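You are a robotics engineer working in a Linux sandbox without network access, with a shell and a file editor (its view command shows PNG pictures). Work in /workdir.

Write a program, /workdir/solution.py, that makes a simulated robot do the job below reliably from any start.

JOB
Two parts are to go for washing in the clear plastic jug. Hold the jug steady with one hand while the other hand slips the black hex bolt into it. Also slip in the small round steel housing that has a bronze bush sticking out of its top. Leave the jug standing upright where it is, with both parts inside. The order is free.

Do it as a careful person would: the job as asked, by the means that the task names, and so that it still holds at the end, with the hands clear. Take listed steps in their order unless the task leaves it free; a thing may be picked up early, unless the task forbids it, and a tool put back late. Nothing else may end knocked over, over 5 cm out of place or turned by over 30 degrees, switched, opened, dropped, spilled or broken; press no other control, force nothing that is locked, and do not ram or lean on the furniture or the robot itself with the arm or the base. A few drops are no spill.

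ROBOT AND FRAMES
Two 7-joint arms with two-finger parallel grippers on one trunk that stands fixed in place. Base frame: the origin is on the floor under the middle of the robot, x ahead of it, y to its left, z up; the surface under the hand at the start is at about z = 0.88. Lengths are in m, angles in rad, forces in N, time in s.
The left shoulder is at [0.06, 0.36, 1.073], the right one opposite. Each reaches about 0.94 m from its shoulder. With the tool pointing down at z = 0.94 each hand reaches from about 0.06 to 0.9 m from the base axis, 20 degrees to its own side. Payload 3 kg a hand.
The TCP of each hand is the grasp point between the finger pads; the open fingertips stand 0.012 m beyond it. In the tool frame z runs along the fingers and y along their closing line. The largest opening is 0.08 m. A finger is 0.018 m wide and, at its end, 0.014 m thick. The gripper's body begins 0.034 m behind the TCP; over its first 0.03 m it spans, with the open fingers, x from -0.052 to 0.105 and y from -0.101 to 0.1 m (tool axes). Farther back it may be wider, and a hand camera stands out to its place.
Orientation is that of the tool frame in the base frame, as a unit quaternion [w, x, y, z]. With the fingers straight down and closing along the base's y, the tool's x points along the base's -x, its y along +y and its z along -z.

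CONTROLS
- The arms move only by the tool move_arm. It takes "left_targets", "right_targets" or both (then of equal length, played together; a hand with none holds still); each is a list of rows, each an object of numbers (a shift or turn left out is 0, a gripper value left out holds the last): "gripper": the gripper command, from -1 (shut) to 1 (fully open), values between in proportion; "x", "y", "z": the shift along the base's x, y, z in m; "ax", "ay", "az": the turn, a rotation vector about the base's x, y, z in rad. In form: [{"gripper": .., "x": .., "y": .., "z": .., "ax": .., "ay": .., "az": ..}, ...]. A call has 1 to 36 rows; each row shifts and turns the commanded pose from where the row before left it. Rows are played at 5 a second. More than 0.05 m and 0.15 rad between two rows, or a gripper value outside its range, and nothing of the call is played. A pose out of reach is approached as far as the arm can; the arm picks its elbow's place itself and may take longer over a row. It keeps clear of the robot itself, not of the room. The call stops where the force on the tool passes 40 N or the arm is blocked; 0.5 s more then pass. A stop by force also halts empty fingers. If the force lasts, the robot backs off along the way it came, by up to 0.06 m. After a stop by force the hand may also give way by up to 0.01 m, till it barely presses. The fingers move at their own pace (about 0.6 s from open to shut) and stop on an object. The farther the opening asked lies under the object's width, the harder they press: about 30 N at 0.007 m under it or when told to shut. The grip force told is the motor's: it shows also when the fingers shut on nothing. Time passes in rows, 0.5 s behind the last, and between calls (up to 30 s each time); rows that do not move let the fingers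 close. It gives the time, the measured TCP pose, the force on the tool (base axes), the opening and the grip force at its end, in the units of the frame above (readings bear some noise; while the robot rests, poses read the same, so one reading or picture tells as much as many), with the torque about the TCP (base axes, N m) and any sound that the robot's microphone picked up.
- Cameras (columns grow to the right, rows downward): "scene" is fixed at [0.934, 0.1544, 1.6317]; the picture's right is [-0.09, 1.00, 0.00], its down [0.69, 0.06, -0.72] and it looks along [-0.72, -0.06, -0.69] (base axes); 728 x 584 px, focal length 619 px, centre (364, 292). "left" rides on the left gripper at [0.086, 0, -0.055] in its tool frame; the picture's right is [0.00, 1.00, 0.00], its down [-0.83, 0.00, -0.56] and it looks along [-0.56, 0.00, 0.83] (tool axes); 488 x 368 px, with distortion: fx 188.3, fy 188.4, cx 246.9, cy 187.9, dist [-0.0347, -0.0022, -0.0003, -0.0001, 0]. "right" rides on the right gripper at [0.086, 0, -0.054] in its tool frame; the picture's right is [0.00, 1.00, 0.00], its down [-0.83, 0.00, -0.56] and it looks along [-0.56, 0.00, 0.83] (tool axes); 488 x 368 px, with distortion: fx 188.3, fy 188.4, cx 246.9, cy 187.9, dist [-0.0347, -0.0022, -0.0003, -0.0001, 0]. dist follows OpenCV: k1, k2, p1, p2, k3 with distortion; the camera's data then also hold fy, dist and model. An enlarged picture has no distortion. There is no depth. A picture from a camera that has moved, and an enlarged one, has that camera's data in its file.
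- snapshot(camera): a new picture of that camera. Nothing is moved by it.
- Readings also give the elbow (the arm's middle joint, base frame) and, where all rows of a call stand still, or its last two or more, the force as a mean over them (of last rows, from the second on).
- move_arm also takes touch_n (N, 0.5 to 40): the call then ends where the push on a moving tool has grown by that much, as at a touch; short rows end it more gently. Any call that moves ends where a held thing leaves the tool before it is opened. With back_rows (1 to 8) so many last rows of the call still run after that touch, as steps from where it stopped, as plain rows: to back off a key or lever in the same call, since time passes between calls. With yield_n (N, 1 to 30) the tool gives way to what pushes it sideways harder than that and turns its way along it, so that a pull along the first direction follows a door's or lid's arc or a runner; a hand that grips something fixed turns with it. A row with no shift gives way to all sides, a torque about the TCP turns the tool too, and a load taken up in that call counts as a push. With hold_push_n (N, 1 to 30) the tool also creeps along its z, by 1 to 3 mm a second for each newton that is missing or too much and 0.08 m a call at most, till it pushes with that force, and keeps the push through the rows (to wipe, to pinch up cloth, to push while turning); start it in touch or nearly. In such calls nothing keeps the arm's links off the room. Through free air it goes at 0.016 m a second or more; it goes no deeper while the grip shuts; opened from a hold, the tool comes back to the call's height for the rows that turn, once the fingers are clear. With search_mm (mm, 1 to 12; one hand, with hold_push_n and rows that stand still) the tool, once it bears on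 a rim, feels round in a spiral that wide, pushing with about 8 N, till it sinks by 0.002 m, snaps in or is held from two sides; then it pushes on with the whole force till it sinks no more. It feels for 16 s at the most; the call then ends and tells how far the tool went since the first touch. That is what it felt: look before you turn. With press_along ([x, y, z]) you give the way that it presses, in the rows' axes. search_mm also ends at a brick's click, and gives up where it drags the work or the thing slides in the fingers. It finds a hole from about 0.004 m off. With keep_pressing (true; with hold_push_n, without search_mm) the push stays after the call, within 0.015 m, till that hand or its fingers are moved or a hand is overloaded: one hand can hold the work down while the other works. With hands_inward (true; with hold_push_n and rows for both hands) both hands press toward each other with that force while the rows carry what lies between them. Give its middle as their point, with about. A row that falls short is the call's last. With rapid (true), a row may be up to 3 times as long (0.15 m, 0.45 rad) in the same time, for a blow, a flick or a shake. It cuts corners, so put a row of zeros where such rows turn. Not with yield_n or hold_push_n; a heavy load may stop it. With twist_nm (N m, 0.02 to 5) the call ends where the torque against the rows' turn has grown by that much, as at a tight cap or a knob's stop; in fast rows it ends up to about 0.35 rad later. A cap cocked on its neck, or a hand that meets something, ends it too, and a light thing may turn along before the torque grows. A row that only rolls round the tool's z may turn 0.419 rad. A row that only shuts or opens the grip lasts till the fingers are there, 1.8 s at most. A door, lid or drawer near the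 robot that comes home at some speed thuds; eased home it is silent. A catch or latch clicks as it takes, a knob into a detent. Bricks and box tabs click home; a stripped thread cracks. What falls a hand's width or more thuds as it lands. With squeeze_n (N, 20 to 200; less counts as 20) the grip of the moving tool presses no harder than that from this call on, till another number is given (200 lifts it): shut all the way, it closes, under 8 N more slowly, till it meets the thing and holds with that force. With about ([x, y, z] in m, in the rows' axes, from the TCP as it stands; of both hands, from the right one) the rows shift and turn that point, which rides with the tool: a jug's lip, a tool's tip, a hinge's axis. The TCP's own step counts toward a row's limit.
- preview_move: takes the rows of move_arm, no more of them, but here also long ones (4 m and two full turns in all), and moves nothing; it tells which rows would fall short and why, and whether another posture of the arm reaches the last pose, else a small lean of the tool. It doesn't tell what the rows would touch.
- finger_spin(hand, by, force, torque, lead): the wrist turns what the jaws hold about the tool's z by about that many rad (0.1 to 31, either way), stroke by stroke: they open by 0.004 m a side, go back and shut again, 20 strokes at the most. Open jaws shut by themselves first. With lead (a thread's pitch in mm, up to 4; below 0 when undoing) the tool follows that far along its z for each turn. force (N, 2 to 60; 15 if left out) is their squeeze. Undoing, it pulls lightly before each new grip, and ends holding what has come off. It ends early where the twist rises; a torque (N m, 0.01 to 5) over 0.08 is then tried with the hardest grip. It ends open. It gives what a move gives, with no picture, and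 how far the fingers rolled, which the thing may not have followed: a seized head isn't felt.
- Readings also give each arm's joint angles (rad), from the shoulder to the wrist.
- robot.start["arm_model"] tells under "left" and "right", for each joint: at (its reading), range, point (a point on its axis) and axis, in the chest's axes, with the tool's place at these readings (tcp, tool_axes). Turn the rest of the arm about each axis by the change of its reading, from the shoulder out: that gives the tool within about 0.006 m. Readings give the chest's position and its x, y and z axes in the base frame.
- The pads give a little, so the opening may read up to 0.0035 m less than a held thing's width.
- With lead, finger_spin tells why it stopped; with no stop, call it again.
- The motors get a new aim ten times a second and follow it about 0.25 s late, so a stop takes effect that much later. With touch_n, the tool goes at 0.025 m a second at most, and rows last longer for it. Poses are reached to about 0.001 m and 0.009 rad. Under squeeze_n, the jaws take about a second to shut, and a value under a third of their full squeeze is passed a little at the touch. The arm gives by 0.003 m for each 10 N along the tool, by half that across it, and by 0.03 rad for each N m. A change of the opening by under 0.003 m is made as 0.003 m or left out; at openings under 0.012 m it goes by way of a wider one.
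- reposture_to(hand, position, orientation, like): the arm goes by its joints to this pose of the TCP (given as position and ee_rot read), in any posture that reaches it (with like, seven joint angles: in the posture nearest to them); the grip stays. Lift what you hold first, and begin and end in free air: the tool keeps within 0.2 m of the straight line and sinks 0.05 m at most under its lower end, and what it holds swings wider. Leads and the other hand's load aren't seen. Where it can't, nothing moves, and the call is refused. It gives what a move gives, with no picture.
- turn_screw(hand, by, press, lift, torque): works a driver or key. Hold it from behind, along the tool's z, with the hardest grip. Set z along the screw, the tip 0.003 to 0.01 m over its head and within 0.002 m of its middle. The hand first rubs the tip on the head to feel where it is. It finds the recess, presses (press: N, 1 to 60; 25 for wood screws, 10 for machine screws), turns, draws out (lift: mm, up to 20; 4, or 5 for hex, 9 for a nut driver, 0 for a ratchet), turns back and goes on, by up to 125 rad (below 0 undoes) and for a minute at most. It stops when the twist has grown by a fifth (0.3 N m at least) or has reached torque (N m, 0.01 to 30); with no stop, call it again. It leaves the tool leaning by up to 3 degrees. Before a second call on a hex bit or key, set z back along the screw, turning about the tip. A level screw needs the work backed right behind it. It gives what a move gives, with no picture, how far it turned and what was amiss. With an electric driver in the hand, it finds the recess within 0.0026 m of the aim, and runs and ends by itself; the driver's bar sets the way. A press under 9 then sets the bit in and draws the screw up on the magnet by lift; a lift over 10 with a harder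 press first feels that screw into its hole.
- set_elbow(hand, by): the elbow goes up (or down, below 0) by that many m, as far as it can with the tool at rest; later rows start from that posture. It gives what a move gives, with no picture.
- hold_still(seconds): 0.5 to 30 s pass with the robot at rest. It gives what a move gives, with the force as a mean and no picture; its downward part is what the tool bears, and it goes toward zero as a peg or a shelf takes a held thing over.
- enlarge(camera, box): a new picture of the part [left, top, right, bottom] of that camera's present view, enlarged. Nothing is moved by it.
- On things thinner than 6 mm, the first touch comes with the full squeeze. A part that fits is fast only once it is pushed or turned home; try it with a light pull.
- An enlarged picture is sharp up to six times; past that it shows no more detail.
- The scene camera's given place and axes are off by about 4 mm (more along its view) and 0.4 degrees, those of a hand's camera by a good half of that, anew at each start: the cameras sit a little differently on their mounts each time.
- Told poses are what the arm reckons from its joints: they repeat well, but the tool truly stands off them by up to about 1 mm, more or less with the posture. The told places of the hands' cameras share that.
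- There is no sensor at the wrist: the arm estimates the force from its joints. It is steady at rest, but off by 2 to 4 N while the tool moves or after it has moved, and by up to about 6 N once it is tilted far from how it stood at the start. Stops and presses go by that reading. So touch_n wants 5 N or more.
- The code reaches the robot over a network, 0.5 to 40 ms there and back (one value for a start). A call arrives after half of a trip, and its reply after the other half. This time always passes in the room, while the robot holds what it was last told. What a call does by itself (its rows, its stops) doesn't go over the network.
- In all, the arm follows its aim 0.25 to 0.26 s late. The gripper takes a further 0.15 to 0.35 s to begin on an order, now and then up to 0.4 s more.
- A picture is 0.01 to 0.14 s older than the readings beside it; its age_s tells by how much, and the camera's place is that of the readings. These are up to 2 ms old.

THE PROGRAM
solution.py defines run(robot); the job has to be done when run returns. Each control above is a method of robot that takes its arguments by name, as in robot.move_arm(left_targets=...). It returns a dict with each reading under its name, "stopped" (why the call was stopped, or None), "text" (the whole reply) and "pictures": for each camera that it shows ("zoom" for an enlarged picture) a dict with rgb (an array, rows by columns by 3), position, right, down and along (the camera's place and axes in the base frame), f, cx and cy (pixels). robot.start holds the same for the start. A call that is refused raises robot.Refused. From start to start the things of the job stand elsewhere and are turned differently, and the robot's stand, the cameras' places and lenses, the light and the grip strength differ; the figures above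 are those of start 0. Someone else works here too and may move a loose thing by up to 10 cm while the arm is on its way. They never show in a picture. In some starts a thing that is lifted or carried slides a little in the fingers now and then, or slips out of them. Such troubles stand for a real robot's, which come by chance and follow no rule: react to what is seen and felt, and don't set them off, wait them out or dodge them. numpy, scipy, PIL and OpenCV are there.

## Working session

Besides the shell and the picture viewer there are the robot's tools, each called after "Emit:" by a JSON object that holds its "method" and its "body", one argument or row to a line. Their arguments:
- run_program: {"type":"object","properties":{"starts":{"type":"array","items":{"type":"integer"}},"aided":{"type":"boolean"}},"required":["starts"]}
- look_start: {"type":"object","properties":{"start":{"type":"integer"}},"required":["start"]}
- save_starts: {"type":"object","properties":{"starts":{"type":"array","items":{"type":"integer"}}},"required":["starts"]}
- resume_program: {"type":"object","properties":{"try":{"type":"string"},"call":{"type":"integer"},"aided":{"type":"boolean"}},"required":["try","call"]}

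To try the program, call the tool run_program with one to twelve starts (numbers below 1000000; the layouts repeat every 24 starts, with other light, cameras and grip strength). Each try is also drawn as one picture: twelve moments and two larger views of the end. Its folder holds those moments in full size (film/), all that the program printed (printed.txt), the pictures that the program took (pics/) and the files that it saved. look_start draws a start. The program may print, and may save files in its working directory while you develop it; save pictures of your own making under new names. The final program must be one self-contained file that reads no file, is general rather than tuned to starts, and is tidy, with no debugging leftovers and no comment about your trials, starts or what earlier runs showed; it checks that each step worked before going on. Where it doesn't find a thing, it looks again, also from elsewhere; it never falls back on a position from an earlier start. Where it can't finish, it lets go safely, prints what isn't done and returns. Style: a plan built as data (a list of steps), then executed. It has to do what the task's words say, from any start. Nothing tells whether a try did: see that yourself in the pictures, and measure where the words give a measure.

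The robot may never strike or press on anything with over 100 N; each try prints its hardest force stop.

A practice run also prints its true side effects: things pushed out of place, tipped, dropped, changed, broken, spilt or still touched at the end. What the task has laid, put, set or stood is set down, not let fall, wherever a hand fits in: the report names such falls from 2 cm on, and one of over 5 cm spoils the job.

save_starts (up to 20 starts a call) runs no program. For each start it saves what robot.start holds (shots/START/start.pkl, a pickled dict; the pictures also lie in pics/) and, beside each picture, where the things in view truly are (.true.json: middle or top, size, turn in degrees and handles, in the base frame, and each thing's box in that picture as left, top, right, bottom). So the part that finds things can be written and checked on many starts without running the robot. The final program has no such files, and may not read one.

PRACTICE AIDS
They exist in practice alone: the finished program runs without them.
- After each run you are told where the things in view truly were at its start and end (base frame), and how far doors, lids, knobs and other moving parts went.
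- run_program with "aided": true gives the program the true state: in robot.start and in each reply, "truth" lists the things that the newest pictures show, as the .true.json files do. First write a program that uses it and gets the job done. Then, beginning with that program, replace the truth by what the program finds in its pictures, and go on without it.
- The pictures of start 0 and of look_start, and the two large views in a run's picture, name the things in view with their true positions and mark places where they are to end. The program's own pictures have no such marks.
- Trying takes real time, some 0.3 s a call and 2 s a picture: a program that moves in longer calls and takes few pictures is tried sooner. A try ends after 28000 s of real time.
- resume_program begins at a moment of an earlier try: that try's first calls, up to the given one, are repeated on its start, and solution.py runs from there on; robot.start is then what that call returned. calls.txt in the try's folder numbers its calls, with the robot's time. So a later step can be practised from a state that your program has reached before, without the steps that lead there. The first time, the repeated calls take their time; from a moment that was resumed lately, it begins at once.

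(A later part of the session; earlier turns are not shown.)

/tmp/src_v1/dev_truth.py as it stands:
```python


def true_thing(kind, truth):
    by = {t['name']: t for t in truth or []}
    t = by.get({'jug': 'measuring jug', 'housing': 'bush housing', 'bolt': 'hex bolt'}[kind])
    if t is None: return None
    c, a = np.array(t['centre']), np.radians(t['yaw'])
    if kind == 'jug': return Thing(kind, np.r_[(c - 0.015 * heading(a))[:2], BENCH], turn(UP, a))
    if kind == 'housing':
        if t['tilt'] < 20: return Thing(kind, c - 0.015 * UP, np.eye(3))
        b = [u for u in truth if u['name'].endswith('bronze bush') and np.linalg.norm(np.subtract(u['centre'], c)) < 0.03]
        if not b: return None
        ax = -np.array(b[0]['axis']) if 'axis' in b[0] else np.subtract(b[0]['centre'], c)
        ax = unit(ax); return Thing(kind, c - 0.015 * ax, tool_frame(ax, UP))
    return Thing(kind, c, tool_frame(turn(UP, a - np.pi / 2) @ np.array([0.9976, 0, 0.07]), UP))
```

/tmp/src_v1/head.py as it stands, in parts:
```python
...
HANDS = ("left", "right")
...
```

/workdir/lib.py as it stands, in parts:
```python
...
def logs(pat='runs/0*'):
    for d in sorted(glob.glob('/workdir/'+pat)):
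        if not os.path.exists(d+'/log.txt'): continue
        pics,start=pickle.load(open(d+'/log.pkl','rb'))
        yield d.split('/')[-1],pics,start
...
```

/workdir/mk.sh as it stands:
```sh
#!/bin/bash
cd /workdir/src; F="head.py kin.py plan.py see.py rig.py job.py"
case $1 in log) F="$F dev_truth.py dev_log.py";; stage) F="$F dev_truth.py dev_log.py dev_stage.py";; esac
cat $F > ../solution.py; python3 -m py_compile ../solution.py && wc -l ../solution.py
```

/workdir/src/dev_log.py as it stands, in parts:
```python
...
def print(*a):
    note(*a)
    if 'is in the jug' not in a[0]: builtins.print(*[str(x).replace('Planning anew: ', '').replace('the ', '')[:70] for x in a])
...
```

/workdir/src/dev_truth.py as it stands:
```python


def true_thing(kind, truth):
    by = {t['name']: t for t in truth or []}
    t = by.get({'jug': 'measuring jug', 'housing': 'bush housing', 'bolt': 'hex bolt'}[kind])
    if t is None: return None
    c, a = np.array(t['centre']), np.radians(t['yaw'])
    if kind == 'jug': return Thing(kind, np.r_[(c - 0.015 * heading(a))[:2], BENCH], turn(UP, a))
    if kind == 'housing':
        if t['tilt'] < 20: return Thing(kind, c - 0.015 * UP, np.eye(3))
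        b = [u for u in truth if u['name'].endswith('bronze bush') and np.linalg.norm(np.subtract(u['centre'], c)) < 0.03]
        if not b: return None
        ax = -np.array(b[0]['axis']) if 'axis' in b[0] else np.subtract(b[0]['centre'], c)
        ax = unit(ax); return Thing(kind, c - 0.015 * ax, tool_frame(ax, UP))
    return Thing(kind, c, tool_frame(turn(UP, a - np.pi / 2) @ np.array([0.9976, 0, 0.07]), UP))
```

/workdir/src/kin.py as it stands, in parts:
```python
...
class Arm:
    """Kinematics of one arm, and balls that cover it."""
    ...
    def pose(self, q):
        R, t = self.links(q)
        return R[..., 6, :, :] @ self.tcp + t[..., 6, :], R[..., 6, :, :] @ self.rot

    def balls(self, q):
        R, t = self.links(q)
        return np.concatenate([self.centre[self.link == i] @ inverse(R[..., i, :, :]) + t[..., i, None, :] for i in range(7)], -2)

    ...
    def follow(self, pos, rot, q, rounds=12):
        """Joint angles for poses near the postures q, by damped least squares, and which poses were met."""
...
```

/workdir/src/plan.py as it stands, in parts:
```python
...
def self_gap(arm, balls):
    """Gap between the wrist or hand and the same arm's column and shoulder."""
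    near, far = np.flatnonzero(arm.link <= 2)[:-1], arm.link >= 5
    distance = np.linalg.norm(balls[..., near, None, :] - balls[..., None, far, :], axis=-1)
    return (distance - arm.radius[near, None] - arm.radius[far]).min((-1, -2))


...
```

Emit:
{"method": "run_program", "body": {
  "starts": [49,51,34,38,47,24],
  "aided": true
}}

```text
start 49: the program ran to its end; ended at 234 s after 145 calls; force stops 1, the hardest at 40 N; side effects: none; picture: runs/020_start49/film.png
truly, at the start (base frame, m): measuring jug middle [0.767, -0.138, 0.952], turned -160.0 degrees; hex bolt middle [0.562, 0.052, 0.888], turned 89.0 degrees; bush housing middle [0.408, 0.183, 0.895], turned 135.0 degrees; back-up plate middle [0.672, 0.289, 0.887], turned 90.0 degrees; long shaft key middle [0.524, 0.398, 0.893], turned 89.0 degrees; lock washer middle [0.517, 0.211, 0.883], turned 147.0 degrees; lock washer middle [0.517, 0.183, 0.883], turned 178.0 degrees; left bronze bush middle [0.408, 0.183, 0.913], slid to 0.0 (shut 0.0, open 0.016)
truly, at the end (base frame, m): measuring jug middle [0.768, -0.139, 0.952], turned -161.0 degrees; hex bolt middle [0.792, -0.153, 0.936], turned -134.0 degrees; bush housing middle [0.785, -0.137, 0.915], turned 169.0 degrees; scouring sponge middle [0.55, -0.275, 0.896]; retaining ring middle [0.696, 0.096, 0.881], turned 90.0 degrees; red shop rag middle [0.582, -0.447, 0.883], its own corners [[0.654, -0.536, 0.883], [0.67, -0.379, 0.883], [0.514, -0.362, 0.886], [0.498, -0.518, 0.883]], 100% lying open; lock washer middle [0.512, 0.057, 0.883], turned -35.0 degrees; lock washer middle [0.514, 0.087, 0.883], turned 22.0 degrees; oil brush middle [0.42, -0.362, 0.884], turned -98.0 degrees; lock washer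 middle [0.514, 0.119, 0.883], turned 75.0 degrees; lock washer middle [0.515, 0.153, 0.883], turned -142.0 degrees; lock washer middle [0.517, 0.183, 0.883], turned 178.0 degrees; oil pot middle [0.41, -0.54, 0.917], turned 90.0 degrees; lock washer middle [0.517, 0.211, 0.883], turned 147.0 degrees; left bronze bush middle [0.785, -0.137, 0.896], slid to 0.0 (shut 0.0, open 0.016); back-up plate middle [0.672, 0.289, 0.887], turned 90.0 degrees
truly, parts that move: left bronze bush slides from 0 (shut) to 16 (open) mm: 0 at the start, 0 to 0 on the way, 0 at the end; scale tare key slides from 0 (shut) to 2 (open) mm: -0 at the start, -0 to -0 on the way, -0 at the end; scale power key slides from 0 (shut) to 2 (open) mm: -0 at the start, -0 to -0 on the way, -0 at the end
staged [0.405 0.173 0.914] [-0.7 -0.6 -0.4]
staged [0.416 0.173 0.926] [ 0.  0. -1.]
housing has slipped from left hand.
cpu 85 real 405 MB 449 finished True

start 51: the program ran to its end; ended at 158 s after 93 calls; force stops 0; side effects: none; picture: runs/020_start51/film.png
truly, at the start (base frame, m): measuring jug middle [0.669, -0.044, 0.952], turned 17.0 degrees; hex bolt middle [0.612, 0.102, 0.888], turned 89.0 degrees; bush housing middle [0.428, 0.266, 0.895], turned -170.0 degrees; scouring sponge middle [0.6, -0.225, 0.896]; left bronze bush middle [0.428, 0.266, 0.913], slid to 0.0 (shut 0.0, open 0.016); oil brush middle [0.47, -0.312, 0.884], turned -98.0 degrees; red shop rag middle [0.632, -0.397, 0.883], its own corners [[0.704, -0.486, 0.883], [0.72, -0.329, 0.883], [0.564, -0.312, 0.886], [0.548, -0.468, 0.883]], 100% lying open; lock washer middle [0.567, 0.261, 0.883], turned 147.0 degrees; lock washer middle [0.567, 0.233, 0.883], turned 178.0 degrees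; lock washer middle [0.565, 0.203, 0.883], turned -142.0 degrees; lock washer middle [0.564, 0.169, 0.883], turned 75.0 degrees
truly, at the end (base frame, m): measuring jug middle [0.676, -0.054, 0.952], turned 26.0 degrees; hex bolt middle [0.688, -0.055, 0.892], turned 45.0 degrees; bush housing middle [0.666, -0.076, 0.912], turned 102.0 degrees; scouring sponge middle [0.6, -0.225, 0.896]; lock washer middle [0.564, 0.137, 0.883], turned 22.0 degrees; lock washer middle [0.564, 0.169, 0.883], turned 75.0 degrees; lock washer middle [0.562, 0.107, 0.883], turned -35.0 degrees; lock washer middle [0.565, 0.203, 0.883], turned -142.0 degrees; lock washer middle [0.567, 0.233, 0.883], turned 178.0 degrees; lock washer middle [0.567, 0.261, 0.883], turned 147.0 degrees; left bronze bush middle [0.681, -0.082, 0.904], slid to -0.0 (shut 0.0, open 0.016); red shop rag middle [0.632, -0.397, 0.883], its own corners [[0.704, -0.486, 0.883], [0.72, -0.329, 0.883], [0.564, -0.312, 0.886], [0.548, -0.468, 0.883]], 100% lying open; oil brush middle [0.47, -0.312, 0.884], turned -98.0 degrees; retaining ring middle [0.746, 0.146, 0.881], turned 90.0 degrees; check scale middle [0.912, -0.33, 0.914], turned 90.0 degrees; back-up plate middle [0.722, 0.339, 0.887], turned 90.0 degrees
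truly, parts that move: left bronze bush slides from 0 (shut) to 16 (open) mm: 0 at the start, 0 to 0 on the way, -0 at the end
staged [0.457 0.257 0.914] [-0.87 -0.28 -0.4 ]
cpu 53 real 300 MB 461 finished True

start 34: the program ran to its end; ended at 141 s after 93 calls; force stops 0; side effects: none; picture: runs/020_start34/film.png
truly, at the start (base frame, m): measuring jug middle [0.749, -0.186, 0.952], turned -160.0 degrees; hex bolt middle [0.662, 0.002, 0.888], turned 89.0 degrees; bush housing middle [0.506, 0.026, 0.895], turned -111.0 degrees; scouring sponge middle [0.65, -0.325, 0.896]; oil brush middle [0.52, -0.412, 0.884], turned -98.0 degrees; left bronze bush middle [0.506, 0.026, 0.913], slid to 0.0 (shut 0.0, open 0.016); lock washer middle [0.617, 0.133, 0.883], turned 178.0 degrees; lock washer middle [0.615, 0.103, 0.883], turned -142.0 degrees; lock washer middle [0.617, 0.161, 0.883], turned 147.0 degrees; lock washer middle [0.614, 0.069, 0.883], turned 75.0 degrees; lock washer middle [0.614, 0.037, 0.883], turned 22.0 degrees; red shop rag middle [0.682, -0.497, 0.883], its own corners [[0.754, -0.586, 0.883], [0.77, -0.429, 0.883], [0.614, -0.412, 0.886], [0.598, -0.568, 0.883]], 100% lying open; lock washer middle [0.612, 0.007, 0.883], turned -35.0 degrees
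truly, at the end (base frame, m): measuring jug middle [0.749, -0.186, 0.952], turned -159.0 degrees; hex bolt middle [0.756, -0.213, 0.9], turned 68.0 degrees; bush housing middle [0.759, -0.181, 0.899], turned -80.0 degrees; scouring sponge middle [0.65, -0.325, 0.896]; lock washer middle [0.614, 0.037, 0.883], turned 22.0 degrees; lock washer middle [0.614, 0.069, 0.883], turned 75.0 degrees; lock washer middle [0.612, 0.007, 0.883], turned -35.0 degrees; lock washer middle [0.615, 0.103, 0.883], turned -142.0 degrees; oil brush middle [0.52, -0.412, 0.884], turned -98.0 degrees; lock washer middle [0.617, 0.133, 0.883], turned 178.0 degrees; lock washer middle [0.617, 0.161, 0.883], turned 147.0 degrees; retaining ring middle [0.796, 0.046, 0.881], turned 90.0 degrees; red shop rag middle [0.682, -0.497, 0.883], its own corners [[0.754, -0.586, 0.883], [0.77, -0.429, 0.883], [0.614, -0.412, 0.886], [0.598, -0.568, 0.883]], 100% lying open; oil pot middle [0.51, -0.59, 0.917], turned 90.0 degrees; left bronze bush middle [0.759, -0.181, 0.917], slid to 0.0 (shut 0.0, open 0.016); back-up plate middle [0.772, 0.239, 0.887], turned 90.0 degrees
truly, parts that move: left bronze bush slides from 0 (shut) to 16 (open) mm: 0 at the start, 0 to 0 on the way, 0 at the end
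left hand does not see housing in its place.
cpu 55 real 289 MB 459 finished True

start 38: the program ran to its end; ended at 202 s after 118 calls; force stops 0; side effects: none; picture: runs/020_start38/film.png
truly, at the start (base frame, m): measuring jug middle [0.525, -0.086, 0.952], turned 42.0 degrees; hex bolt middle [0.612, 0.052, 0.888], turned 89.0 degrees; bush housing middle [0.395, 0.17, 0.895], turned 27.0 degrees; left bronze bush middle [0.395, 0.17, 0.913], slid to 0.0 (shut 0.0, open 0.016); lock washer middle [0.567, 0.211, 0.883], turned 147.0 degrees; lock washer middle [0.567, 0.183, 0.883], turned 178.0 degrees; lock washer middle [0.565, 0.153, 0.883], turned -142.0 degrees; lock washer middle [0.564, 0.119, 0.883], turned 75.0 degrees; lock washer middle [0.564, 0.087, 0.883], turned 22.0 degrees; lock washer middle [0.562, 0.057, 0.883], turned -35.0 degrees; long shaft key middle [0.574, 0.398, 0.893], turned 89.0 degrees; scouring sponge middle [0.6, -0.275, 0.896]; back-up plate middle [0.722, 0.289, 0.887], turned 90.0 degrees
truly, at the end (base frame, m): measuring jug middle [0.526, -0.086, 0.952], turned 42.0 degrees; hex bolt middle [0.507, -0.127, 0.893], turned -101.0 degrees; bush housing middle [0.519, -0.087, 0.912], turned 55.0 degrees; back-up plate middle [0.722, 0.289, 0.887], turned 90.0 degrees; scouring sponge middle [0.6, -0.275, 0.896]; lock washer middle [0.567, 0.211, 0.883], turned 147.0 degrees; lock washer middle [0.567, 0.183, 0.883], turned 178.0 degrees; oil brush middle [0.47, -0.362, 0.884], turned -98.0 degrees; lock washer middle [0.565, 0.153, 0.883], turned -142.0 degrees; left bronze bush middle [0.527, -0.073, 0.904], slid to -0.0 (shut 0.0, open 0.016); long shaft key middle [0.574, 0.398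, 0.893], turned 89.0 degrees; lock washer middle [0.564, 0.119, 0.883], turned 75.0 degrees; lock washer middle [0.564, 0.087, 0.883], turned 22.0 degrees; retaining ring middle [0.746, 0.096, 0.881], turned 90.0 degrees; lock washer middle [0.562, 0.057, 0.883], turned -35.0 degrees; flanged taper bushing middle [0.728, 0.5, 0.919], turned 90.0 degrees
truly, parts that move: left bronze bush slides from 0 (shut) to 16 (open) mm: 0 at the start, 0 to 0 on the way, -0 at the end
staged [0.46  0.168 0.914] [-0.9  -0.19 -0.4 ]
cpu 60 real 347 MB 459 finished True

start 47: the program ran to its end; ended at 260 s after 155 calls; force stops 0; side effects: none; picture: runs/020_start47/film.png
truly, at the start (base frame, m): measuring jug middle [0.79, -0.221, 0.952], turned -5.0 degrees; hex bolt middle [0.612, 0.002, 0.888], turned 89.0 degrees; bush housing middle [0.402, 0.096, 0.895], turned -37.0 degrees; scouring sponge middle [0.6, -0.325, 0.896]; lock washer middle [0.567, 0.161, 0.883], turned 147.0 degrees; lock washer middle [0.567, 0.133, 0.883], turned 178.0 degrees; lock washer middle [0.565, 0.103, 0.883], turned -142.0 degrees; left bronze bush middle [0.402, 0.096, 0.913], slid to 0.0 (shut 0.0, open 0.016); lock washer middle [0.564, 0.069, 0.883], turned 75.0 degrees; lock washer middle [0.564, 0.037, 0.883], turned 22.0 degrees; oil brush middle [0.47, -0.412, 0.884], turned -98.0 degrees; long shaft key middle [0.574, 0.348, 0.893], turned 89.0 degrees; back-up plate middle [0.722, 0.239, 0.887], turned 90.0 degrees; lock washer middle [0.562, 0.007, 0.883], turned -35.0 degrees; retaining ring middle [0.746, 0.046, 0.881], turned 90.0 degrees; red shop rag middle [0.632, -0.497, 0.883], its own corners [[0.704, -0.586, 0.883], [0.72, -0.429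, 0.883], [0.564, -0.412, 0.886], [0.548, -0.568, 0.883]], 100% lying open
truly, at the end (base frame, m): measuring jug middle [0.791, -0.216, 0.952], turned -2.0 degrees; hex bolt middle [0.791, -0.248, 0.91], turned 43.0 degrees; bush housing middle [0.767, -0.211, 0.912], turned 36.0 degrees; red shop rag middle [0.632, -0.497, 0.883], its own corners [[0.704, -0.586, 0.883], [0.72, -0.429, 0.883], [0.564, -0.412, 0.886], [0.548, -0.568, 0.883]], 100% lying open; lock washer middle [0.564, 0.037, 0.883], turned 22.0 degrees; lock washer middle [0.564, 0.069, 0.883], turned 75.0 degrees; scouring sponge middle [0.6, -0.325, 0.896]; lock washer middle [0.562, 0.007, 0.883], turned -35.0 degrees; lock washer middle [0.565, 0.103, 0.883], turned -142.0 degrees; retaining ring middle [0.746, 0.046, 0.881], turned 90.0 degrees; lock washer middle [0.567, 0.133, 0.883], turned 178.0 degrees; lock washer middle [0.567, 0.161, 0.883], turned 147.0 degrees; oil brush middle [0.47, -0.412, 0.884], turned -98.0 degrees; oil pot middle [0.46, -0.59, 0.917], turned 90.0 degrees; back-up plate middle [0.722, 0.239, 0.887], turned 90.0 degrees; ink pad middle [0.77, -0.63, 0.888], turned 180.0 degrees
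truly, parts that move: left bronze bush slides from 0 (shut) to 16 (open) mm: 0 at the start, 0 to 0 on the way, -0 at the end; degreaser spray trigger turns from 0 (shut) to 20 (open) degrees: -0 at the start, -0 to -0 on the way, -0 at the end
staged [0.458 0.103 0.914] [ 0.03 -0.92 -0.4 ]
staged [0.478 0.069 0.914] [-0.25  0.88 -0.4 ]
cpu 74 real 459 MB 459 finished True

start 24: the program ran to its end; ended at 470 s after 282 calls; force stops 0; side effects: none; picture: runs/020_start24/film.png
truly, at the start (base frame, m): measuring jug middle [0.415, 0.005, 0.952], turned -174.0 degrees; hex bolt middle [0.562, 0.102, 0.888], turned 89.0 degrees; bush housing middle [0.371, 0.277, 0.895], turned -12.0 degrees; long shaft key middle [0.524, 0.448, 0.893], turned 89.0 degrees; scouring sponge middle [0.55, -0.225, 0.896]; flanged taper bushing middle [0.678, 0.55, 0.919], turned 90.0 degrees; back-up plate middle [0.672, 0.339, 0.887], turned 90.0 degrees; left bronze bush middle [0.371, 0.277, 0.913], slid to 0.0 (shut 0.0, open 0.016); lock washer middle [0.517, 0.262, 0.883], turned 147.0 degrees; lock washer middle [0.517, 0.234, 0.883], turned 178.0 degrees; lock washer middle [0.514, 0.203, 0.883], turned -142.0 degrees; oil brush middle [0.42, -0.312, 0.884], turned -98.0 degrees; red shop rag middle [0.582, -0.397, 0.883], its own corners [[0.654, -0.486, 0.883], [0.67, -0.329, 0.883], [0.514, -0.311, 0.886], [0.498, -0.467, 0.883]], 100% lying open; lock washer middle [0.514, 0.169, 0.883], turned 75.0 degrees
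truly, at the end (base frame, m): measuring jug middle [0.414, 0.006, 0.952], turned -175.0 degrees; hex bolt middle [0.423, 0.015, 0.936], turned 108.0 degrees; bush housing middle [0.428, 0.01, 0.899], turned 3.0 degrees; scouring sponge middle [0.55, -0.225, 0.896]; left bronze bush middle [0.428, 0.01, 0.917], slid to 0.0 (shut 0.0, open 0.016); lock washer middle [0.516, 0.138, 0.883], turned 21.0 degrees; lock washer middle [0.514, 0.169, 0.883], turned 75.0 degrees; lock washer middle [0.515, 0.104, 0.883], turned -29.0 degrees; lock washer middle [0.514, 0.203, 0.883], turned -142.0 degrees; oil brush middle [0.42, -0.312, 0.884], turned -98.0 degrees; lock washer middle [0.517, 0.234, 0.883], turned 178.0 degrees; lock washer middle [0.517, 0.262, 0.883], turned 147.0 degrees; red shop rag middle [0.582, -0.397, 0.883], its own corners [[0.654, -0.486, 0.883], [0.67, -0.329, 0.883], [0.514, -0.311, 0.886], [0.498, -0.467, 0.883]], 100% lying open; oil pot middle [0.41, -0.49, 0.917], turned 90.0 degrees; retaining ring middle [0.696, 0.146, 0.881], turned 90.0 degrees; back-up plate middle [0.672, 0.339, 0.887], turned 90.0 degrees
truly, parts that move: left bronze bush slides from 0 (shut) to 16 (open) mm: 0 at the start, 0 to 0 on the way, 0 at the end
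staged [0.406 0.272 0.914] [-0.62 -0.68 -0.4 ]
right hand met something on its way to housing.
right hand met something on its way to housing.
right hand met something on its way to housing.
right hand met something on its way to housing.
right hand met something on its way to housing.
housing has slipped from left hand.
housing has slipped from left hand.
housing has slipped from left hand.
bolt is not where it was.
cpu 213 real 1026 MB 459 finished True
```

```bash
cd /workdir; grep -v "confirm\|see jug\|see bolt" runs/020_start24/log.txt | cut -c1-260 | sed -n 20,110p; grep "!" runs/020_start49/log.txt | cut -c1-330
```

```text
      see housing left d0.40 0.58 err 2 2 off 13 at [0.406 0.272 0.914] [-0.62 -0.68 -0.4 ] c35
      see housing scene d0.97 0.65 err 8 1 off 24 at [0.397 0.273 0.914] [-0.58 -0.71 -0.4 ] c36
      see housing left d0.40 0.58 err 1 1 off 24 at [0.406 0.273 0.914] [-0.6 -0.7 -0.4] c37
      see housing scene d0.88 0.46 err 524 106 off 525 at [ 0.556 -0.228  0.914] [ 0.91 -0.14 -0.4 ] c38
      see housing left d0.74 0.29 err 521 98 off 525 at [ 0.571 -0.221  0.914] [-0.44  0.8  -0.4 ] c39
      see housing right d0.40 0.33 err 532 107 off 525 at [ 0.579 -0.229  0.914] [ 0.91 -0.11 -0.4 ] c40
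      see housing left d0.92 0.33 err 718 36 off 726 at [ 0.41  -0.444  0.914] [-0.02 -0.92 -0.4 ] c41
      see housing right d0.49 0.29 err 734 6 off 726 at [ 0.42  -0.46   0.914] [-0.51 -0.76 -0.4 ] c42
[54s c42] plan
     ['stand_by', 'hold', 'pick', 'slip_in', 'pick', 'slip_in'] 8.0s cpu
[54s c42] stand_by right pos[ 0.327 -0.003  0.992] z[ 0.86  0.08 -0.5 ] w0.022 c0.4 pos[0.391 0.255 0.909] z[ 0.17  0.19 -0.97] w0.049 c1.2
[81s c43] hold left pos[ 0.327 -0.003  0.992] z[ 0.86  0.08 -0.5 ] w0.022 c0.4
[93s c52] take left jug pos[ 0.335 -0.     0.992] z[ 0.86  0.08 -0.5 ] w0.022 c0.4
     width 0.022 17.1
[98s c54] pick right pos[0.391 0.255 0.909] z[ 0.17  0.19 -0.97] w0.049 c1.2
      REFUSED reposture_to was refused: it found no way there; nothing moved {'left': [0.246, -0.284, 0.922, 2.646, -1.295, 0.792, -0.833], 'right': [0.485, 0.232, 0.37, 1.691, -0.183, 1.126, -1.567]} {'hand': 'right', 'position': [0.37343229653401855, 0.23591
      see housing right d0.17 0.62 err 2 1 off 2 at [0.407 0.272 0.914] [-0.6  -0.69 -0.4 ] c58
      see housing right d0.13 0.61 err 2 1 off 2 at [0.406 0.272 0.914] [-0.59 -0.71 -0.4 ] c61
[110s c61] take right housing pos[0.392 0.255 0.909] z[ 0.16  0.2  -0.97] w0.049 c1.2
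Planning anew: the right hand met something on its way to the housing.
[113s c63] plan
     ['find'] 0.0s cpu
[113s c63] find ['housing']
      see housing scene d0.98 0.66 err 10 1 off 5 at [0.395 0.274 0.914] [-0.58 -0.71 -0.4 ] c68
      see housing right d0.17 0.62 err 2 1 off 5 at [0.406 0.273 0.914] [-0.61 -0.69 -0.4 ] c69
      see housing scene d0.98 0.66 err 10 1 off 39 at [0.395 0.274 0.914] [-0.58 -0.71 -0.4 ] c70
      see housing left d0.34 0.73 err 8 1 off 39 at [0.409 0.281 0.914] [-0.59 -0.71 -0.4 ] c71
      see housing right d0.17 0.63 err 1 1 off 39 at [0.406 0.273 0.914] [-0.6  -0.69 -0.4 ] c72
[114s c72] plan
     ['pick', 'slip_in', 'pick', 'slip_in'] 3.1s cpu
[114s c72] pick right pos[0.394 0.263 0.909] z[ 0.16  0.2  -0.97] w0.049 c1.3
      REFUSED reposture_to was refused: it found no way there; nothing moved {'left': [0.246, -0.283, 0.922, 2.646, -1.295, 0.794, -0.834], 'right': [1.011, 0.367, 0.143, 1.822, -0.122, 0.749, -0.74]} {'hand': 'right', 'position': [0.3774290790177918, 0.242983
      see housing right d0.19 0.74 err 2 1 off 8 at [0.407 0.275 0.914] [-0.6  -0.69 -0.4 ] c77
      see housing right d0.15 0.76 err 2 1 off 2 at [0.406 0.275 0.914] [-0.61 -0.69 -0.4 ] c80
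[142s c80] take right housing pos[0.391 0.258 0.909] z[ 0.17  0.19 -0.97] w0.049 c1.3
Planning anew: the right hand met something on its way to the housing.
[146s c82] plan
     ['find'] 0.0s cpu
[146s c82] find ['housing']
      see housing scene d0.97 0.67 err 8 1 off 13 at [0.397 0.274 0.914] [-0.59 -0.7  -0.4 ] c87
      see housing left d0.34 0.71 err 6 1 off 13 at [0.408 0.278 0.914] [-0.58 -0.71 -0.4 ] c88
      see housing right d0.19 0.73 err 2 1 off 13 at [0.407 0.275 0.914] [-0.61 -0.69 -0.4 ] c89
[147s c89] plan
     ['pick', 'slip_in', 'pick', 'slip_in'] 3.8s cpu
[147s c89] pick right pos[0.391 0.259 0.909] z[ 0.31  0.06 -0.95] w0.049 c2.9
      REFUSED reposture_to was refused: it found no way there; nothing moved {'left': [0.246, -0.283, 0.922, 2.646, -1.293, 0.794, -0.836], 'right': [1.016, 0.368, 0.176, 1.761, -0.333, 0.834, -1.744]} {'hand': 'right', 'position': [0.3583138064486917, 0.25282
      see housing right d0.17 0.62 err 1 1 off 2 at [0.406 0.273 0.914] [-0.61 -0.69 -0.4 ] c94
      see housing right d0.15 0.62 err 2 1 off 1 at [0.406 0.272 0.914] [-0.61 -0.69 -0.4 ] c97
[172s c97] take right housing pos[0.391 0.255 0.909] z[ 0.31  0.06 -0.95] w0.049 c2.9
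Planning anew: the right hand met something on its way to the housing.
[175s c99] plan
     ['find'] 0.0s cpu
[175s c99] find ['housing']
      see housing scene d0.97 0.65 err 7 1 off 13 at [0.397 0.273 0.914] [-0.59 -0.71 -0.4 ] c104
      see housing left d0.34 0.72 err 8 1 off 13 at [0.408 0.28  0.914] [-0.59 -0.71 -0.4 ] c105
      see housing right d0.17 0.61 err 2 1 off 13 at [0.406 0.272 0.914] [-0.6  -0.69 -0.4 ] c106
[176s c106] plan
     ['pick', 'slip_in', 'pick', 'slip_in'] 3.6s cpu
[176s c106] pick right pos[0.393 0.262 0.932] z[ 0.25  0.31 -0.92] w0.030 c2.9
      REFUSED reposture_to was refused: it found no way there; nothing moved {'left': [0.246, -0.283, 0.922, 2.646, -1.293, 0.794, -0.836], 'right': [0.799, 0.262, 0.272, 1.868, -0.293, 0.635, -1.461]} {'hand': 'right', 'position': [0.3653470236530242, 0.22851
      see housing right d0.20 0.64 err 1 1 off 8 at [0.405 0.274 0.914] [-0.6 -0.7 -0.4] c111
      see housing right d0.17 0.61 err 1 1 off 1 at [0.404 0.274 0.914] [-0.6 -0.7 -0.4] c114
[201s c114] take right housing pos[0.389 0.256 0.932] z[ 0.26  0.3  -0.92] w0.030 c2.9
Planning anew: the right hand met something on its way to the housing.
[204s c117] plan
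     ['find'] 0.0s cpu
[204s c117] find ['housing']
      see housing scene d0.97 0.64 err 9 1 off 9 at [0.396 0.274 0.914] [-0.58 -0.71 -0.4 ] c122
      see housing right d0.18 0.62 err 0 1 off 9 at [0.405 0.273 0.914] [-0.6 -0.7 -0.4] c123
      see housing scene d0.97 0.65 err 6 1 off 35 at [0.399 0.273 0.914] [-0.6  -0.69 -0.4 ] c124
      see housing left d0.34 0.72 err 9 1 off 35 at [0.408 0.282 0.914] [-0.58 -0.71 -0.4 ] c125
      see housing right d0.18 0.60 err 0 1 off 35 at [0.405 0.273 0.914] [-0.61 -0.69 -0.4 ] c126
[205s c126] plan
     ['pick', 'slip_in', 'pick', 'slip_in'] 4.4s cpu
[205s c126] pick right pos[0.393 0.265 0.909] z[ 0.31  0.07 -0.95] w0.049 c3.1
      REFUSED reposture_to was refused: it found no way there; nothing moved {'left': [0.246, -0.283, 0.922, 2.646, -1.293, 0.794, -0.836], 'right': [1.07, 0.4, 0.0, 1.637, -0.349, 0.848, -0.098]} {'hand': 'right', 'position': [0.3607355443878178, 0.2574788606
      see housing right d0.19 0.76 err 3 1 off 9 at [0.407 0.275 0.914] [-0.6 -0.7 -0.4] c131
      see housing right d0.17 0.72 err 2 1 off 3 at [0.407 0.275 0.914] [-0.6 -0.7 -0.4] c134
[231s c134] take right housing pos[0.391 0.258 0.909] z[ 0.31  0.06 -0.95] w0.049 c3.1
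Planning anew: the right hand met something on its way to the housing.
[234s c136] plan
     ['find'] 0.0s cpu
[234s c136] find ['housing']
      see housing scene d0.97 0.67 err 7 1 off 12 at [0.398 0.273 0.914] [-0.58 -0.71 -0.4 ] c141
      see housing left d0.34 0.73 err 6 1 off 12 at [0.408 0.278 0.914] [-0.59 -0.71 -0.4 ] c142
      see housing right d0.19 0.75 err 3 1 off 12 at [0.407 0.275 0.914] [-0.6  -0.69 -0.4 ] c143
[235s c143] plan
     ['make_room'] 7.2s cpu
[235s c143] stand_by right
[258s c147] plan
     ['stand_by', 'hold', 'pick', 'slip_in', 'pick', 'slip_in'] 9.1s cpu
      ! move_arm call 25 stopped in row 15 (left hand): the held thing left the tool; the commanded pose is now the measured one False {'left': ([0.4148, 0.1788, 0.9589], 0.0378, [-3.9, -0.9, -0.8]), 'right': ([0.5601, -0.2499, 1.2401], 0.0799, [-0.5, 0.2, -0.6])}
      ! move_arm call 26 stopped in row 1 (left hand): the held thing left the tool; the commanded pose is now the measured one False {'left': ([0.4148, 0.1789, 0.9568], 0.0, [-3.9, -0.3, -0.1]), 'right': ([0.5604, -0.2498, 1.2399], 0.0799, [-0.3, 0.4, -0.7])}
      ! move_arm call 83 stopped in row 1 (left hand): the held thing left the tool; the commanded pose is now the measured one False {'left': ([0.4023, 0.0928, 0.9553], 0.0, [-1.7, -0.1, 2.1]), 'right': ([0.6907, -0.1652, 0.992], 0.022, [0.7, 1.4, 4.5])}
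      ! move_arm call 112 stopped in row 2 (right hand): the force on the tool passed its limit at 40 N (the readings are from after the stop); the commanded pose is now the measured one heard: thud
```

View /workdir/runs/020_start24/film.png

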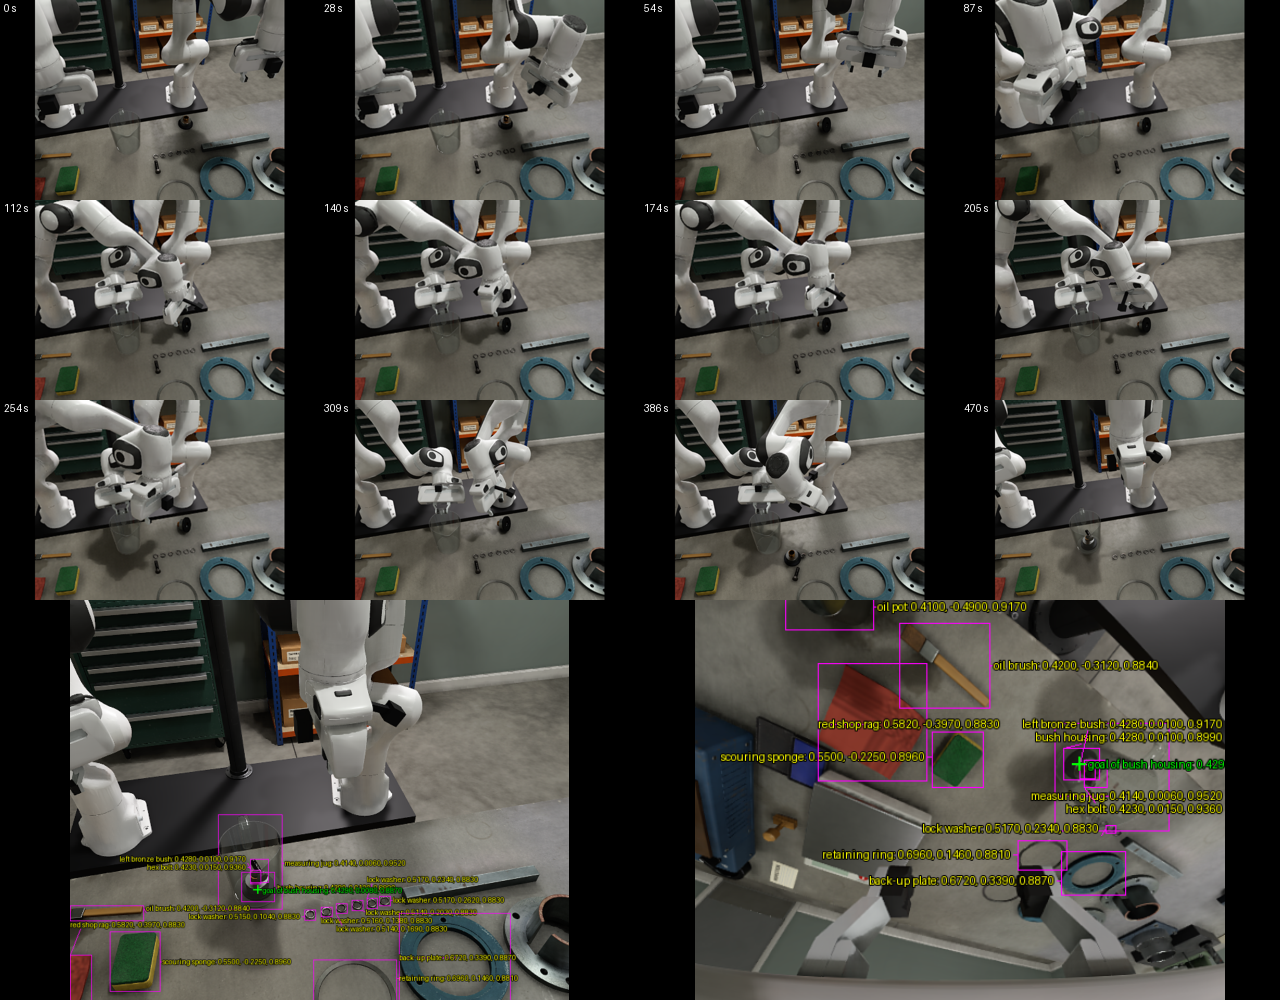

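```bash
cd /workdir; export OMP_NUM_THREADS=1; sed -n 60,64p runs/020_start24/calls.txt | cut -c1-400; cat > /tmp/g.py <<'EOF'
exec(open('/workdir/lib.py').read())
for name,pics,st in logs('runs/020_start24'):
    arms={h:Arm(st,h) for h in HANDS}
    for n,goal in ((58,None),(61,[0.392,0.255,0.909]),(77,None),(80,[0.391,0.258,0.909]),(97,[0.391,0.255,0.909]),(114,[0.389,0.256,0.932]),(134,[0.391,0.258,0.909])):
        e=[p for p in pics if p['n']==n][0]; L=arms['left'].balls(e['q']['left']); a=arms['right']
        for q in [e['q']['right']]+([a.follow(np.array(goal),e['pose']['right'][1],e['q']['right'])[0]] if goal else []):
            R=a.balls(q); D=np.linalg.norm(R[:,None]-L,axis=-1)-a.radius[:,None]-arms['left'].radius; i,j=np.unravel_index(D.argmin(),D.shape)
            print(n,a.pose(q)[0].round(3),round(D.min(),3),i,a.link[i],j,arms['left'].link[j],'self',round(float(self_gap(a,R)),3),q.round(2))
EOF
python3 /tmp/g.py; grep -h "REFUSED" runs/01[5-8]*/log.txt runs/020*/log.txt | wc -l; grep -c "met something\|was stopped" runs/01[5-8]*/log.txt | grep -v ":0"
```

```text
60 110.2 s move_arm
61 110.2 s enlarge
62 111.9 s move_arm
63 113.3 s move_arm
64 114.3 s hold_still
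58 [0.375 0.235 1.009] 0.039 18 5 18 5 self 0.366 [ 1.01  0.32  0.09  1.88 -0.14  0.7  -2.79]
61 [0.382 0.244 0.963] 0.023 13 4 18 5 self 0.368 [ 1.54  0.46 -0.48  1.87  0.23  0.62 -3.04]
61 [0.392 0.255 0.909] -0.015 12 4 18 5 self 0.373 [ 1.48  0.59 -0.43  1.82  0.3   0.55 -3.09]
77 [0.378 0.242 1.009] 0.044 18 5 18 5 self 0.369 [ 1.11  0.34 -0.02  1.84 -0.08  0.71  0.27]
80 [0.383 0.247 0.963] 0.029 13 4 18 5 self 0.37 [ 1.46  0.46 -0.4   1.85  0.18  0.63  0.12]
80 [0.391 0.258 0.909] -0.012 12 4 18 5 self 0.374 [ 1.42  0.58 -0.36  1.8   0.24  0.56  0.09]
97 [0.366 0.253 0.986] 0.033 13 4 18 5 self 0.375 [ 1.61  0.46 -0.51  1.78 -0.06  0.77 -2.72]
97 [0.391 0.255 0.909] -0.02 12 4 18 5 self 0.377 [ 1.53  0.62 -0.47  1.77  0.    0.63 -2.77]
114 [0.373 0.236 0.993] -0.002 16 4 40 6 self 0.357 [ 1.94  0.47 -0.88  1.99  0.52  0.49 -1.66]
114 [0.389 0.256 0.932] -0.044 13 4 18 5 self 0.367 [ 1.78  0.62 -0.72  1.89  0.65  0.43 -1.75]
134 [0.368 0.256 0.984] 0.031 13 4 18 5 self 0.376 [ 1.59  0.47 -0.5   1.78 -0.06  0.76  0.38]
134 [0.391 0.258 0.909] -0.021 12 4 18 5 self 0.377 [ 1.53  0.62 -0.46  1.76  0.    0.63  0.35]
7
runs/016_start35/log.txt:1
runs/017_start46/log.txt:1
```

```bash
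cd /workdir; ./mk.sh; python3 - <<'EOF'
import ast,re,collections
src=open('solution.py').read(); tree=ast.parse(src)
words=collections.Counter(re.findall(r'\w+',src))
for n in ast.walk(tree):
    if isinstance(n,(ast.FunctionDef,ast.ClassDef)) and words[n.name]<2: print('unused',n.name)
    if isinstance(n,ast.Name) and isinstance(n.ctx,ast.Store) and words[n.id]<2: print('unused var',n.id,n.lineno)
    if isinstance(n,ast.Attribute) and isinstance(n.ctx,ast.Store) and words[n.attr]<2: print('unused attr',n.attr,n.lineno)
    if isinstance(n,ast.FunctionDef):
        loads={x.id for x in ast.walk(n) if isinstance(x,ast.Name) and isinstance(x.ctx,ast.Load)}
        for x in ast.walk(n):
            if isinstance(x,ast.Name) and isinstance(x.ctx,ast.Store) and x.id not in loads and x.id!='_': print('unused local',n.name,x.id)
        for a in n.args.args:
            if a.arg not in loads and a.arg not in('self','cls'): print('unused arg',n.name,a.arg)
L=src.split('\n'); print([sum(len(l)>k for l in L) for k in (120,125,130,140)])
EOF
cd src; for f in head kin plan see rig job; do awk -v f=$f 'length>130{print f":"NR": "$0}' $f.py; done
```

```text
1726 ../solution.py
unused __getitem__
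unused __len__
[58, 39, 23, 3]
plan:162:             yield part.place(UP * (0.022 + 0.01 * abs(tilt))) - 0.004 * rot[:, 2], rot, 2 * boss, 20 * tilt ** 2 + 4 * roll ** 2, 0
plan:185:         skew = np.arcsin(np.sign(part.rot[:, 2] @ rot[:, 0]) * unit(rot[:, 1] * (1 - UP)) @ part.rot[:, 2]) if part.kind == "bolt" else 0
plan:241:     gap = np.minimum(wall - np.linalg.norm(inside[..., :2], axis=-1), RIM_RADIUS - 0.002 - np.linalg.norm(at_rim[..., :2], axis=-1))
plan:437:         """Which postures keep the margin, which narrows toward an end that is itself tight. A load stays under the hand and over the bench."""
plan:443:         return ok & (rot[:, 2, 2] < end_rot[:, 2, 2].max() + 0.25) & (pos[:, 0] > min(self.bench.edge + 0.015, *end_pos[:, 0] - 0.02))
plan:473:     """The cheapest route from node 0 to node 1, or None. The costs are guesses, replaced as soon as a best route relies on them."""
see:133:         self.bronze = np.clip(np.minimum((red - blue - 0.25) / 0.3, (green - blue - 0.35 * (red - green)) / 0.1), 0, 1) * (red - green > 0.1)
see:181:         return 0.75 * score + 0.15 * contrast + 0.25 * mean(BRONZE, self.bronze[rows, columns], 3.0) + 0.05 * mean(BORE, dark, 0.5)
see:198:     """The ways a thing can rest: offset of its origin from the bench point under its middle, orientation, and whether its turn shows."""
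see:201:     ways = [(0.07, yaw) for yaw in YAWS] if kind == "bolt" else [(-0.408, yaw) for yaw in YAWS] + [(np.pi / 2, 0), (-np.pi / 2, 0)]
see:218:     """The points of a bench grid that are worth trying: under a round outline for the jug, at a patch that stands out for a part."""
see:229:     odd = np.minimum(np.abs(dent), 0.6) + 3 * view.bronze * (cv2.dilate(dent, np.ones((5, 5))) > 0.3) if kind == "housing" else np.clip(dent - 0.15, 0, 0.7)
see:232:     merit = np.where(clear, (cv2.GaussianBlur(odd, (0, 0), spread) - cv2.GaussianBlur(odd, (0, 0), 2.5 * spread)).ravel(), -np.inf)
see:246:         spin = turn(UP, np.array([0, -1, 1, -2, 2]) * step / {"jug": 0.07, "housing": 0.025, "bolt": 0.02}[kind] if turns else np.zeros(1))
see:293:     points = jug.place(np.vstack([ring(r, z, int(4 + 2000 * r)) for r in np.arange(0.002, 0.046, 0.003) for z in (0.01, 0.025, 0.04)]))
see:319:         self.room = self.CELL * cv2.distanceTransform(np.pad(free, 1, constant_values=((1, 0), (0, 0))).astype(np.uint8), cv2.DIST_L2, 5)
see:323:         """How much each place differs from bare bench by sharp detail or by colour, 1 being the limit; NaN where it is not seen well."""
see:336:         cells = np.clip(np.rint((points[..., :2] - NEAR_CORNER) / self.CELL) + 1, 0, np.array(self.room.shape) - 1).astype(np.intp)
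rig:72:             data.update({axis: R @ data[axis] for axis in ("right", "down", "along")}, position=pos + R @ (data["position"] - first_pos))
rig:148:         return strength - 0.4 * sum(old.kind == kind and np.linalg.norm(old.pos - thing.pos) < 0.015 for old in self.refuted), thing
rig:156:         support = sum(np.max([max(score - 0.3, 0) * (np.linalg.norm(places - thing.pos, axis=1) < 0.025) for score, thing in own], 0)
job:217:         if not (hand in self.held and self.go_near(hand, self.airspace(hand).parking(*self.rig.pose(hand)), theirs, mine, ask_room)):
job:283:         ready = self.rig.straight(hand, drop.pos, drop.rot, touch_n=TOUCH) and self.rig.grips(holder, self.held[holder].move.width)
```

```bash
cd /workdir/src; for f in head kin plan see rig job; do awk -v f=$f 'length>120 && length<=130{print f":"NR": "$0}' $f.py; done
```

```text
kin:95:     rings += [ring(np.interp(z, (0, JUG_HEIGHT), (FOOT_RADIUS, RIM_RADIUS - 0.001)), z, 30) for z in np.linspace(0.01, 0.13, 7)]
kin:244:         return np.concatenate([self.centre[self.link == i] @ inverse(R[..., i, :, :]) + t[..., i, None, :] for i in range(7)], -2)
plan:36:         return Moves(**{**vars(self), "pos": (self.pos - old.pos) @ R.T + new.pos, "rot": R @ self.rot, "back": self.back @ R.T})
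plan:53:     """Least height of each set of balls over whatever may stand on the bench. Where a map shows bare bench, less will do."""
plan:182:     """Ways to take a part off the bench, with the fingers clear of the obstacles and, if they can be, of other things."""
plan:195:         cost = 2 * tightness(gap, 0.005, 0.02) + tightness(lowest(moves.pos, moves.rot, boxes[BODY]) - BENCH, 0.022, 0.045)
plan:258:     points = np.concatenate([np.broadcast_to(own, (len(moves), *own.shape)), carried(kind, moves.load)], 1) @ inverse(moves.rot)
plan:279:     return fitted(arm, moves.costing(stands(part) * 10 * (1 - np.abs((moves.rot @ moves.load[:, :3, :3])[:, 2, 2]))), jug)
plan:382:         """What a fall of the load from these places would cost: more from higher up, near other things and near the edge."""
plan:388:         return np.where(from_jug < 0.03, 1, 20 * height * (1 + 3 * crowded)) + np.clip(0.025 - from_edge, 0, 0.04) * 1500
plan:402:         """Postures around the way between the two ends in which the load hangs as it does there, each at several heights."""
plan:406:         spots = (first + along * (last - first) + self.rng.normal(0, 0.1, (8 * count, 3))) * (1 - UP) + UP * (BENCH + 0.1)
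plan:416:         levels = [BENCH + height for height in CARRY_HEIGHTS] + [z for z in (first[2], last[2]) if z > BENCH + JUG_HEIGHT]
see:21:     """Places on a model that show a cue. With a radius they lie on one side of a tube's silhouette, as seen by the camera."""
see:58:         circle_marks(0.0295, step, 12, DARK), circle_marks(0.023, 0, 12, DARK), circle_marks(flange, step / 2, 12, DARK),
see:80:     """Where the marks lie in the model's frame for each place (n, 3) of the eye, and how much each counts from there."""
see:123:     """A picture prepared for matching: brightness, edges by their slant, bronze colour, and where the robot hides it."""
see:192:     """Height of a part's origin and its orientation as it rests on the bench with its axis at this slope, pointing along x."""
see:200:         return Table.of([dict(offset=np.zeros(3), rot=turn(UP, yaw), turns=True) for yaw in np.radians(np.arange(0, 360, 7.5))])
see:223:         merit = in_batches(lambda p: view.score(kind, p, np.tile(np.eye(3), (len(p), 1, 1)), 0.7 * GRID[kind], JUG_BODY), places)
see:266:     chosen = {i for apart in (0.02, 0.008) for i in leaders(np.column_stack([places, 0.025 * pointing]), scores, apart, 8)}
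see:278:     score, thing = max(found, key=lambda match: match[0] + (0.03 if expected and alike(match[1], expected, 0.015) else 0))
see:326:         clear = cv2.erode(view.clear * unhidden(view.camera, [thing.shell() for thing in known]), np.ones((7, 7), np.uint8))
rig:86:         return self.call("enlarge", camera=name, box=np.r_[middle - half, middle + half].astype(int).tolist())["pictures"]["zoom"]
rig:116:             clouds += [box_points([box], 0.02) @ rot.T + pos for box in (boxes[[0, 5, 6, 7, 8]] if camera == hand else boxes)]
rig:140:         """How strongly enlarged pictures bear out a thing near this place (from 1 on it counts as found), and its pose."""
rig:167:         """The pose of a known thing as the hand's camera shows it from close by; None if no camera shows it near its place."""
job:50:         jug, parts = self.things["jug"], [self.things[kind] for kind in sorted(wanted, key=lambda kind: not self.hand_with(kind))]
job:68:                 steps += [(self.stand_by, carrier, hold, errand.pick if take else errand.drop), (self.hold, holder, hold, jug)]
job:96:         """Looks for things from where the cameras are, then from over their last places, then from all over the bench."""
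job:136:         """Looks at a thing from close by and shifts the move to where it is; a thing that has moved calls for a new plan."""
job:167:         """Takes the hand through free air to the beginning of the first of these moves that can be reached; gives that move."""
job:202:             gap = np.min([ball_gap(places.balls[:, 0], arm.radius, balls, other.radius) for balls in other.balls(postures)], 0)
job:216:         """Leaves the room to the other hand: low over bare bench if it has a load and that can be done, else high up."""
job:368:                 print(f"Not done: the {kind} has not been put into the jug; {self.undone.get(kind, 'the job was broken off')}.")
```

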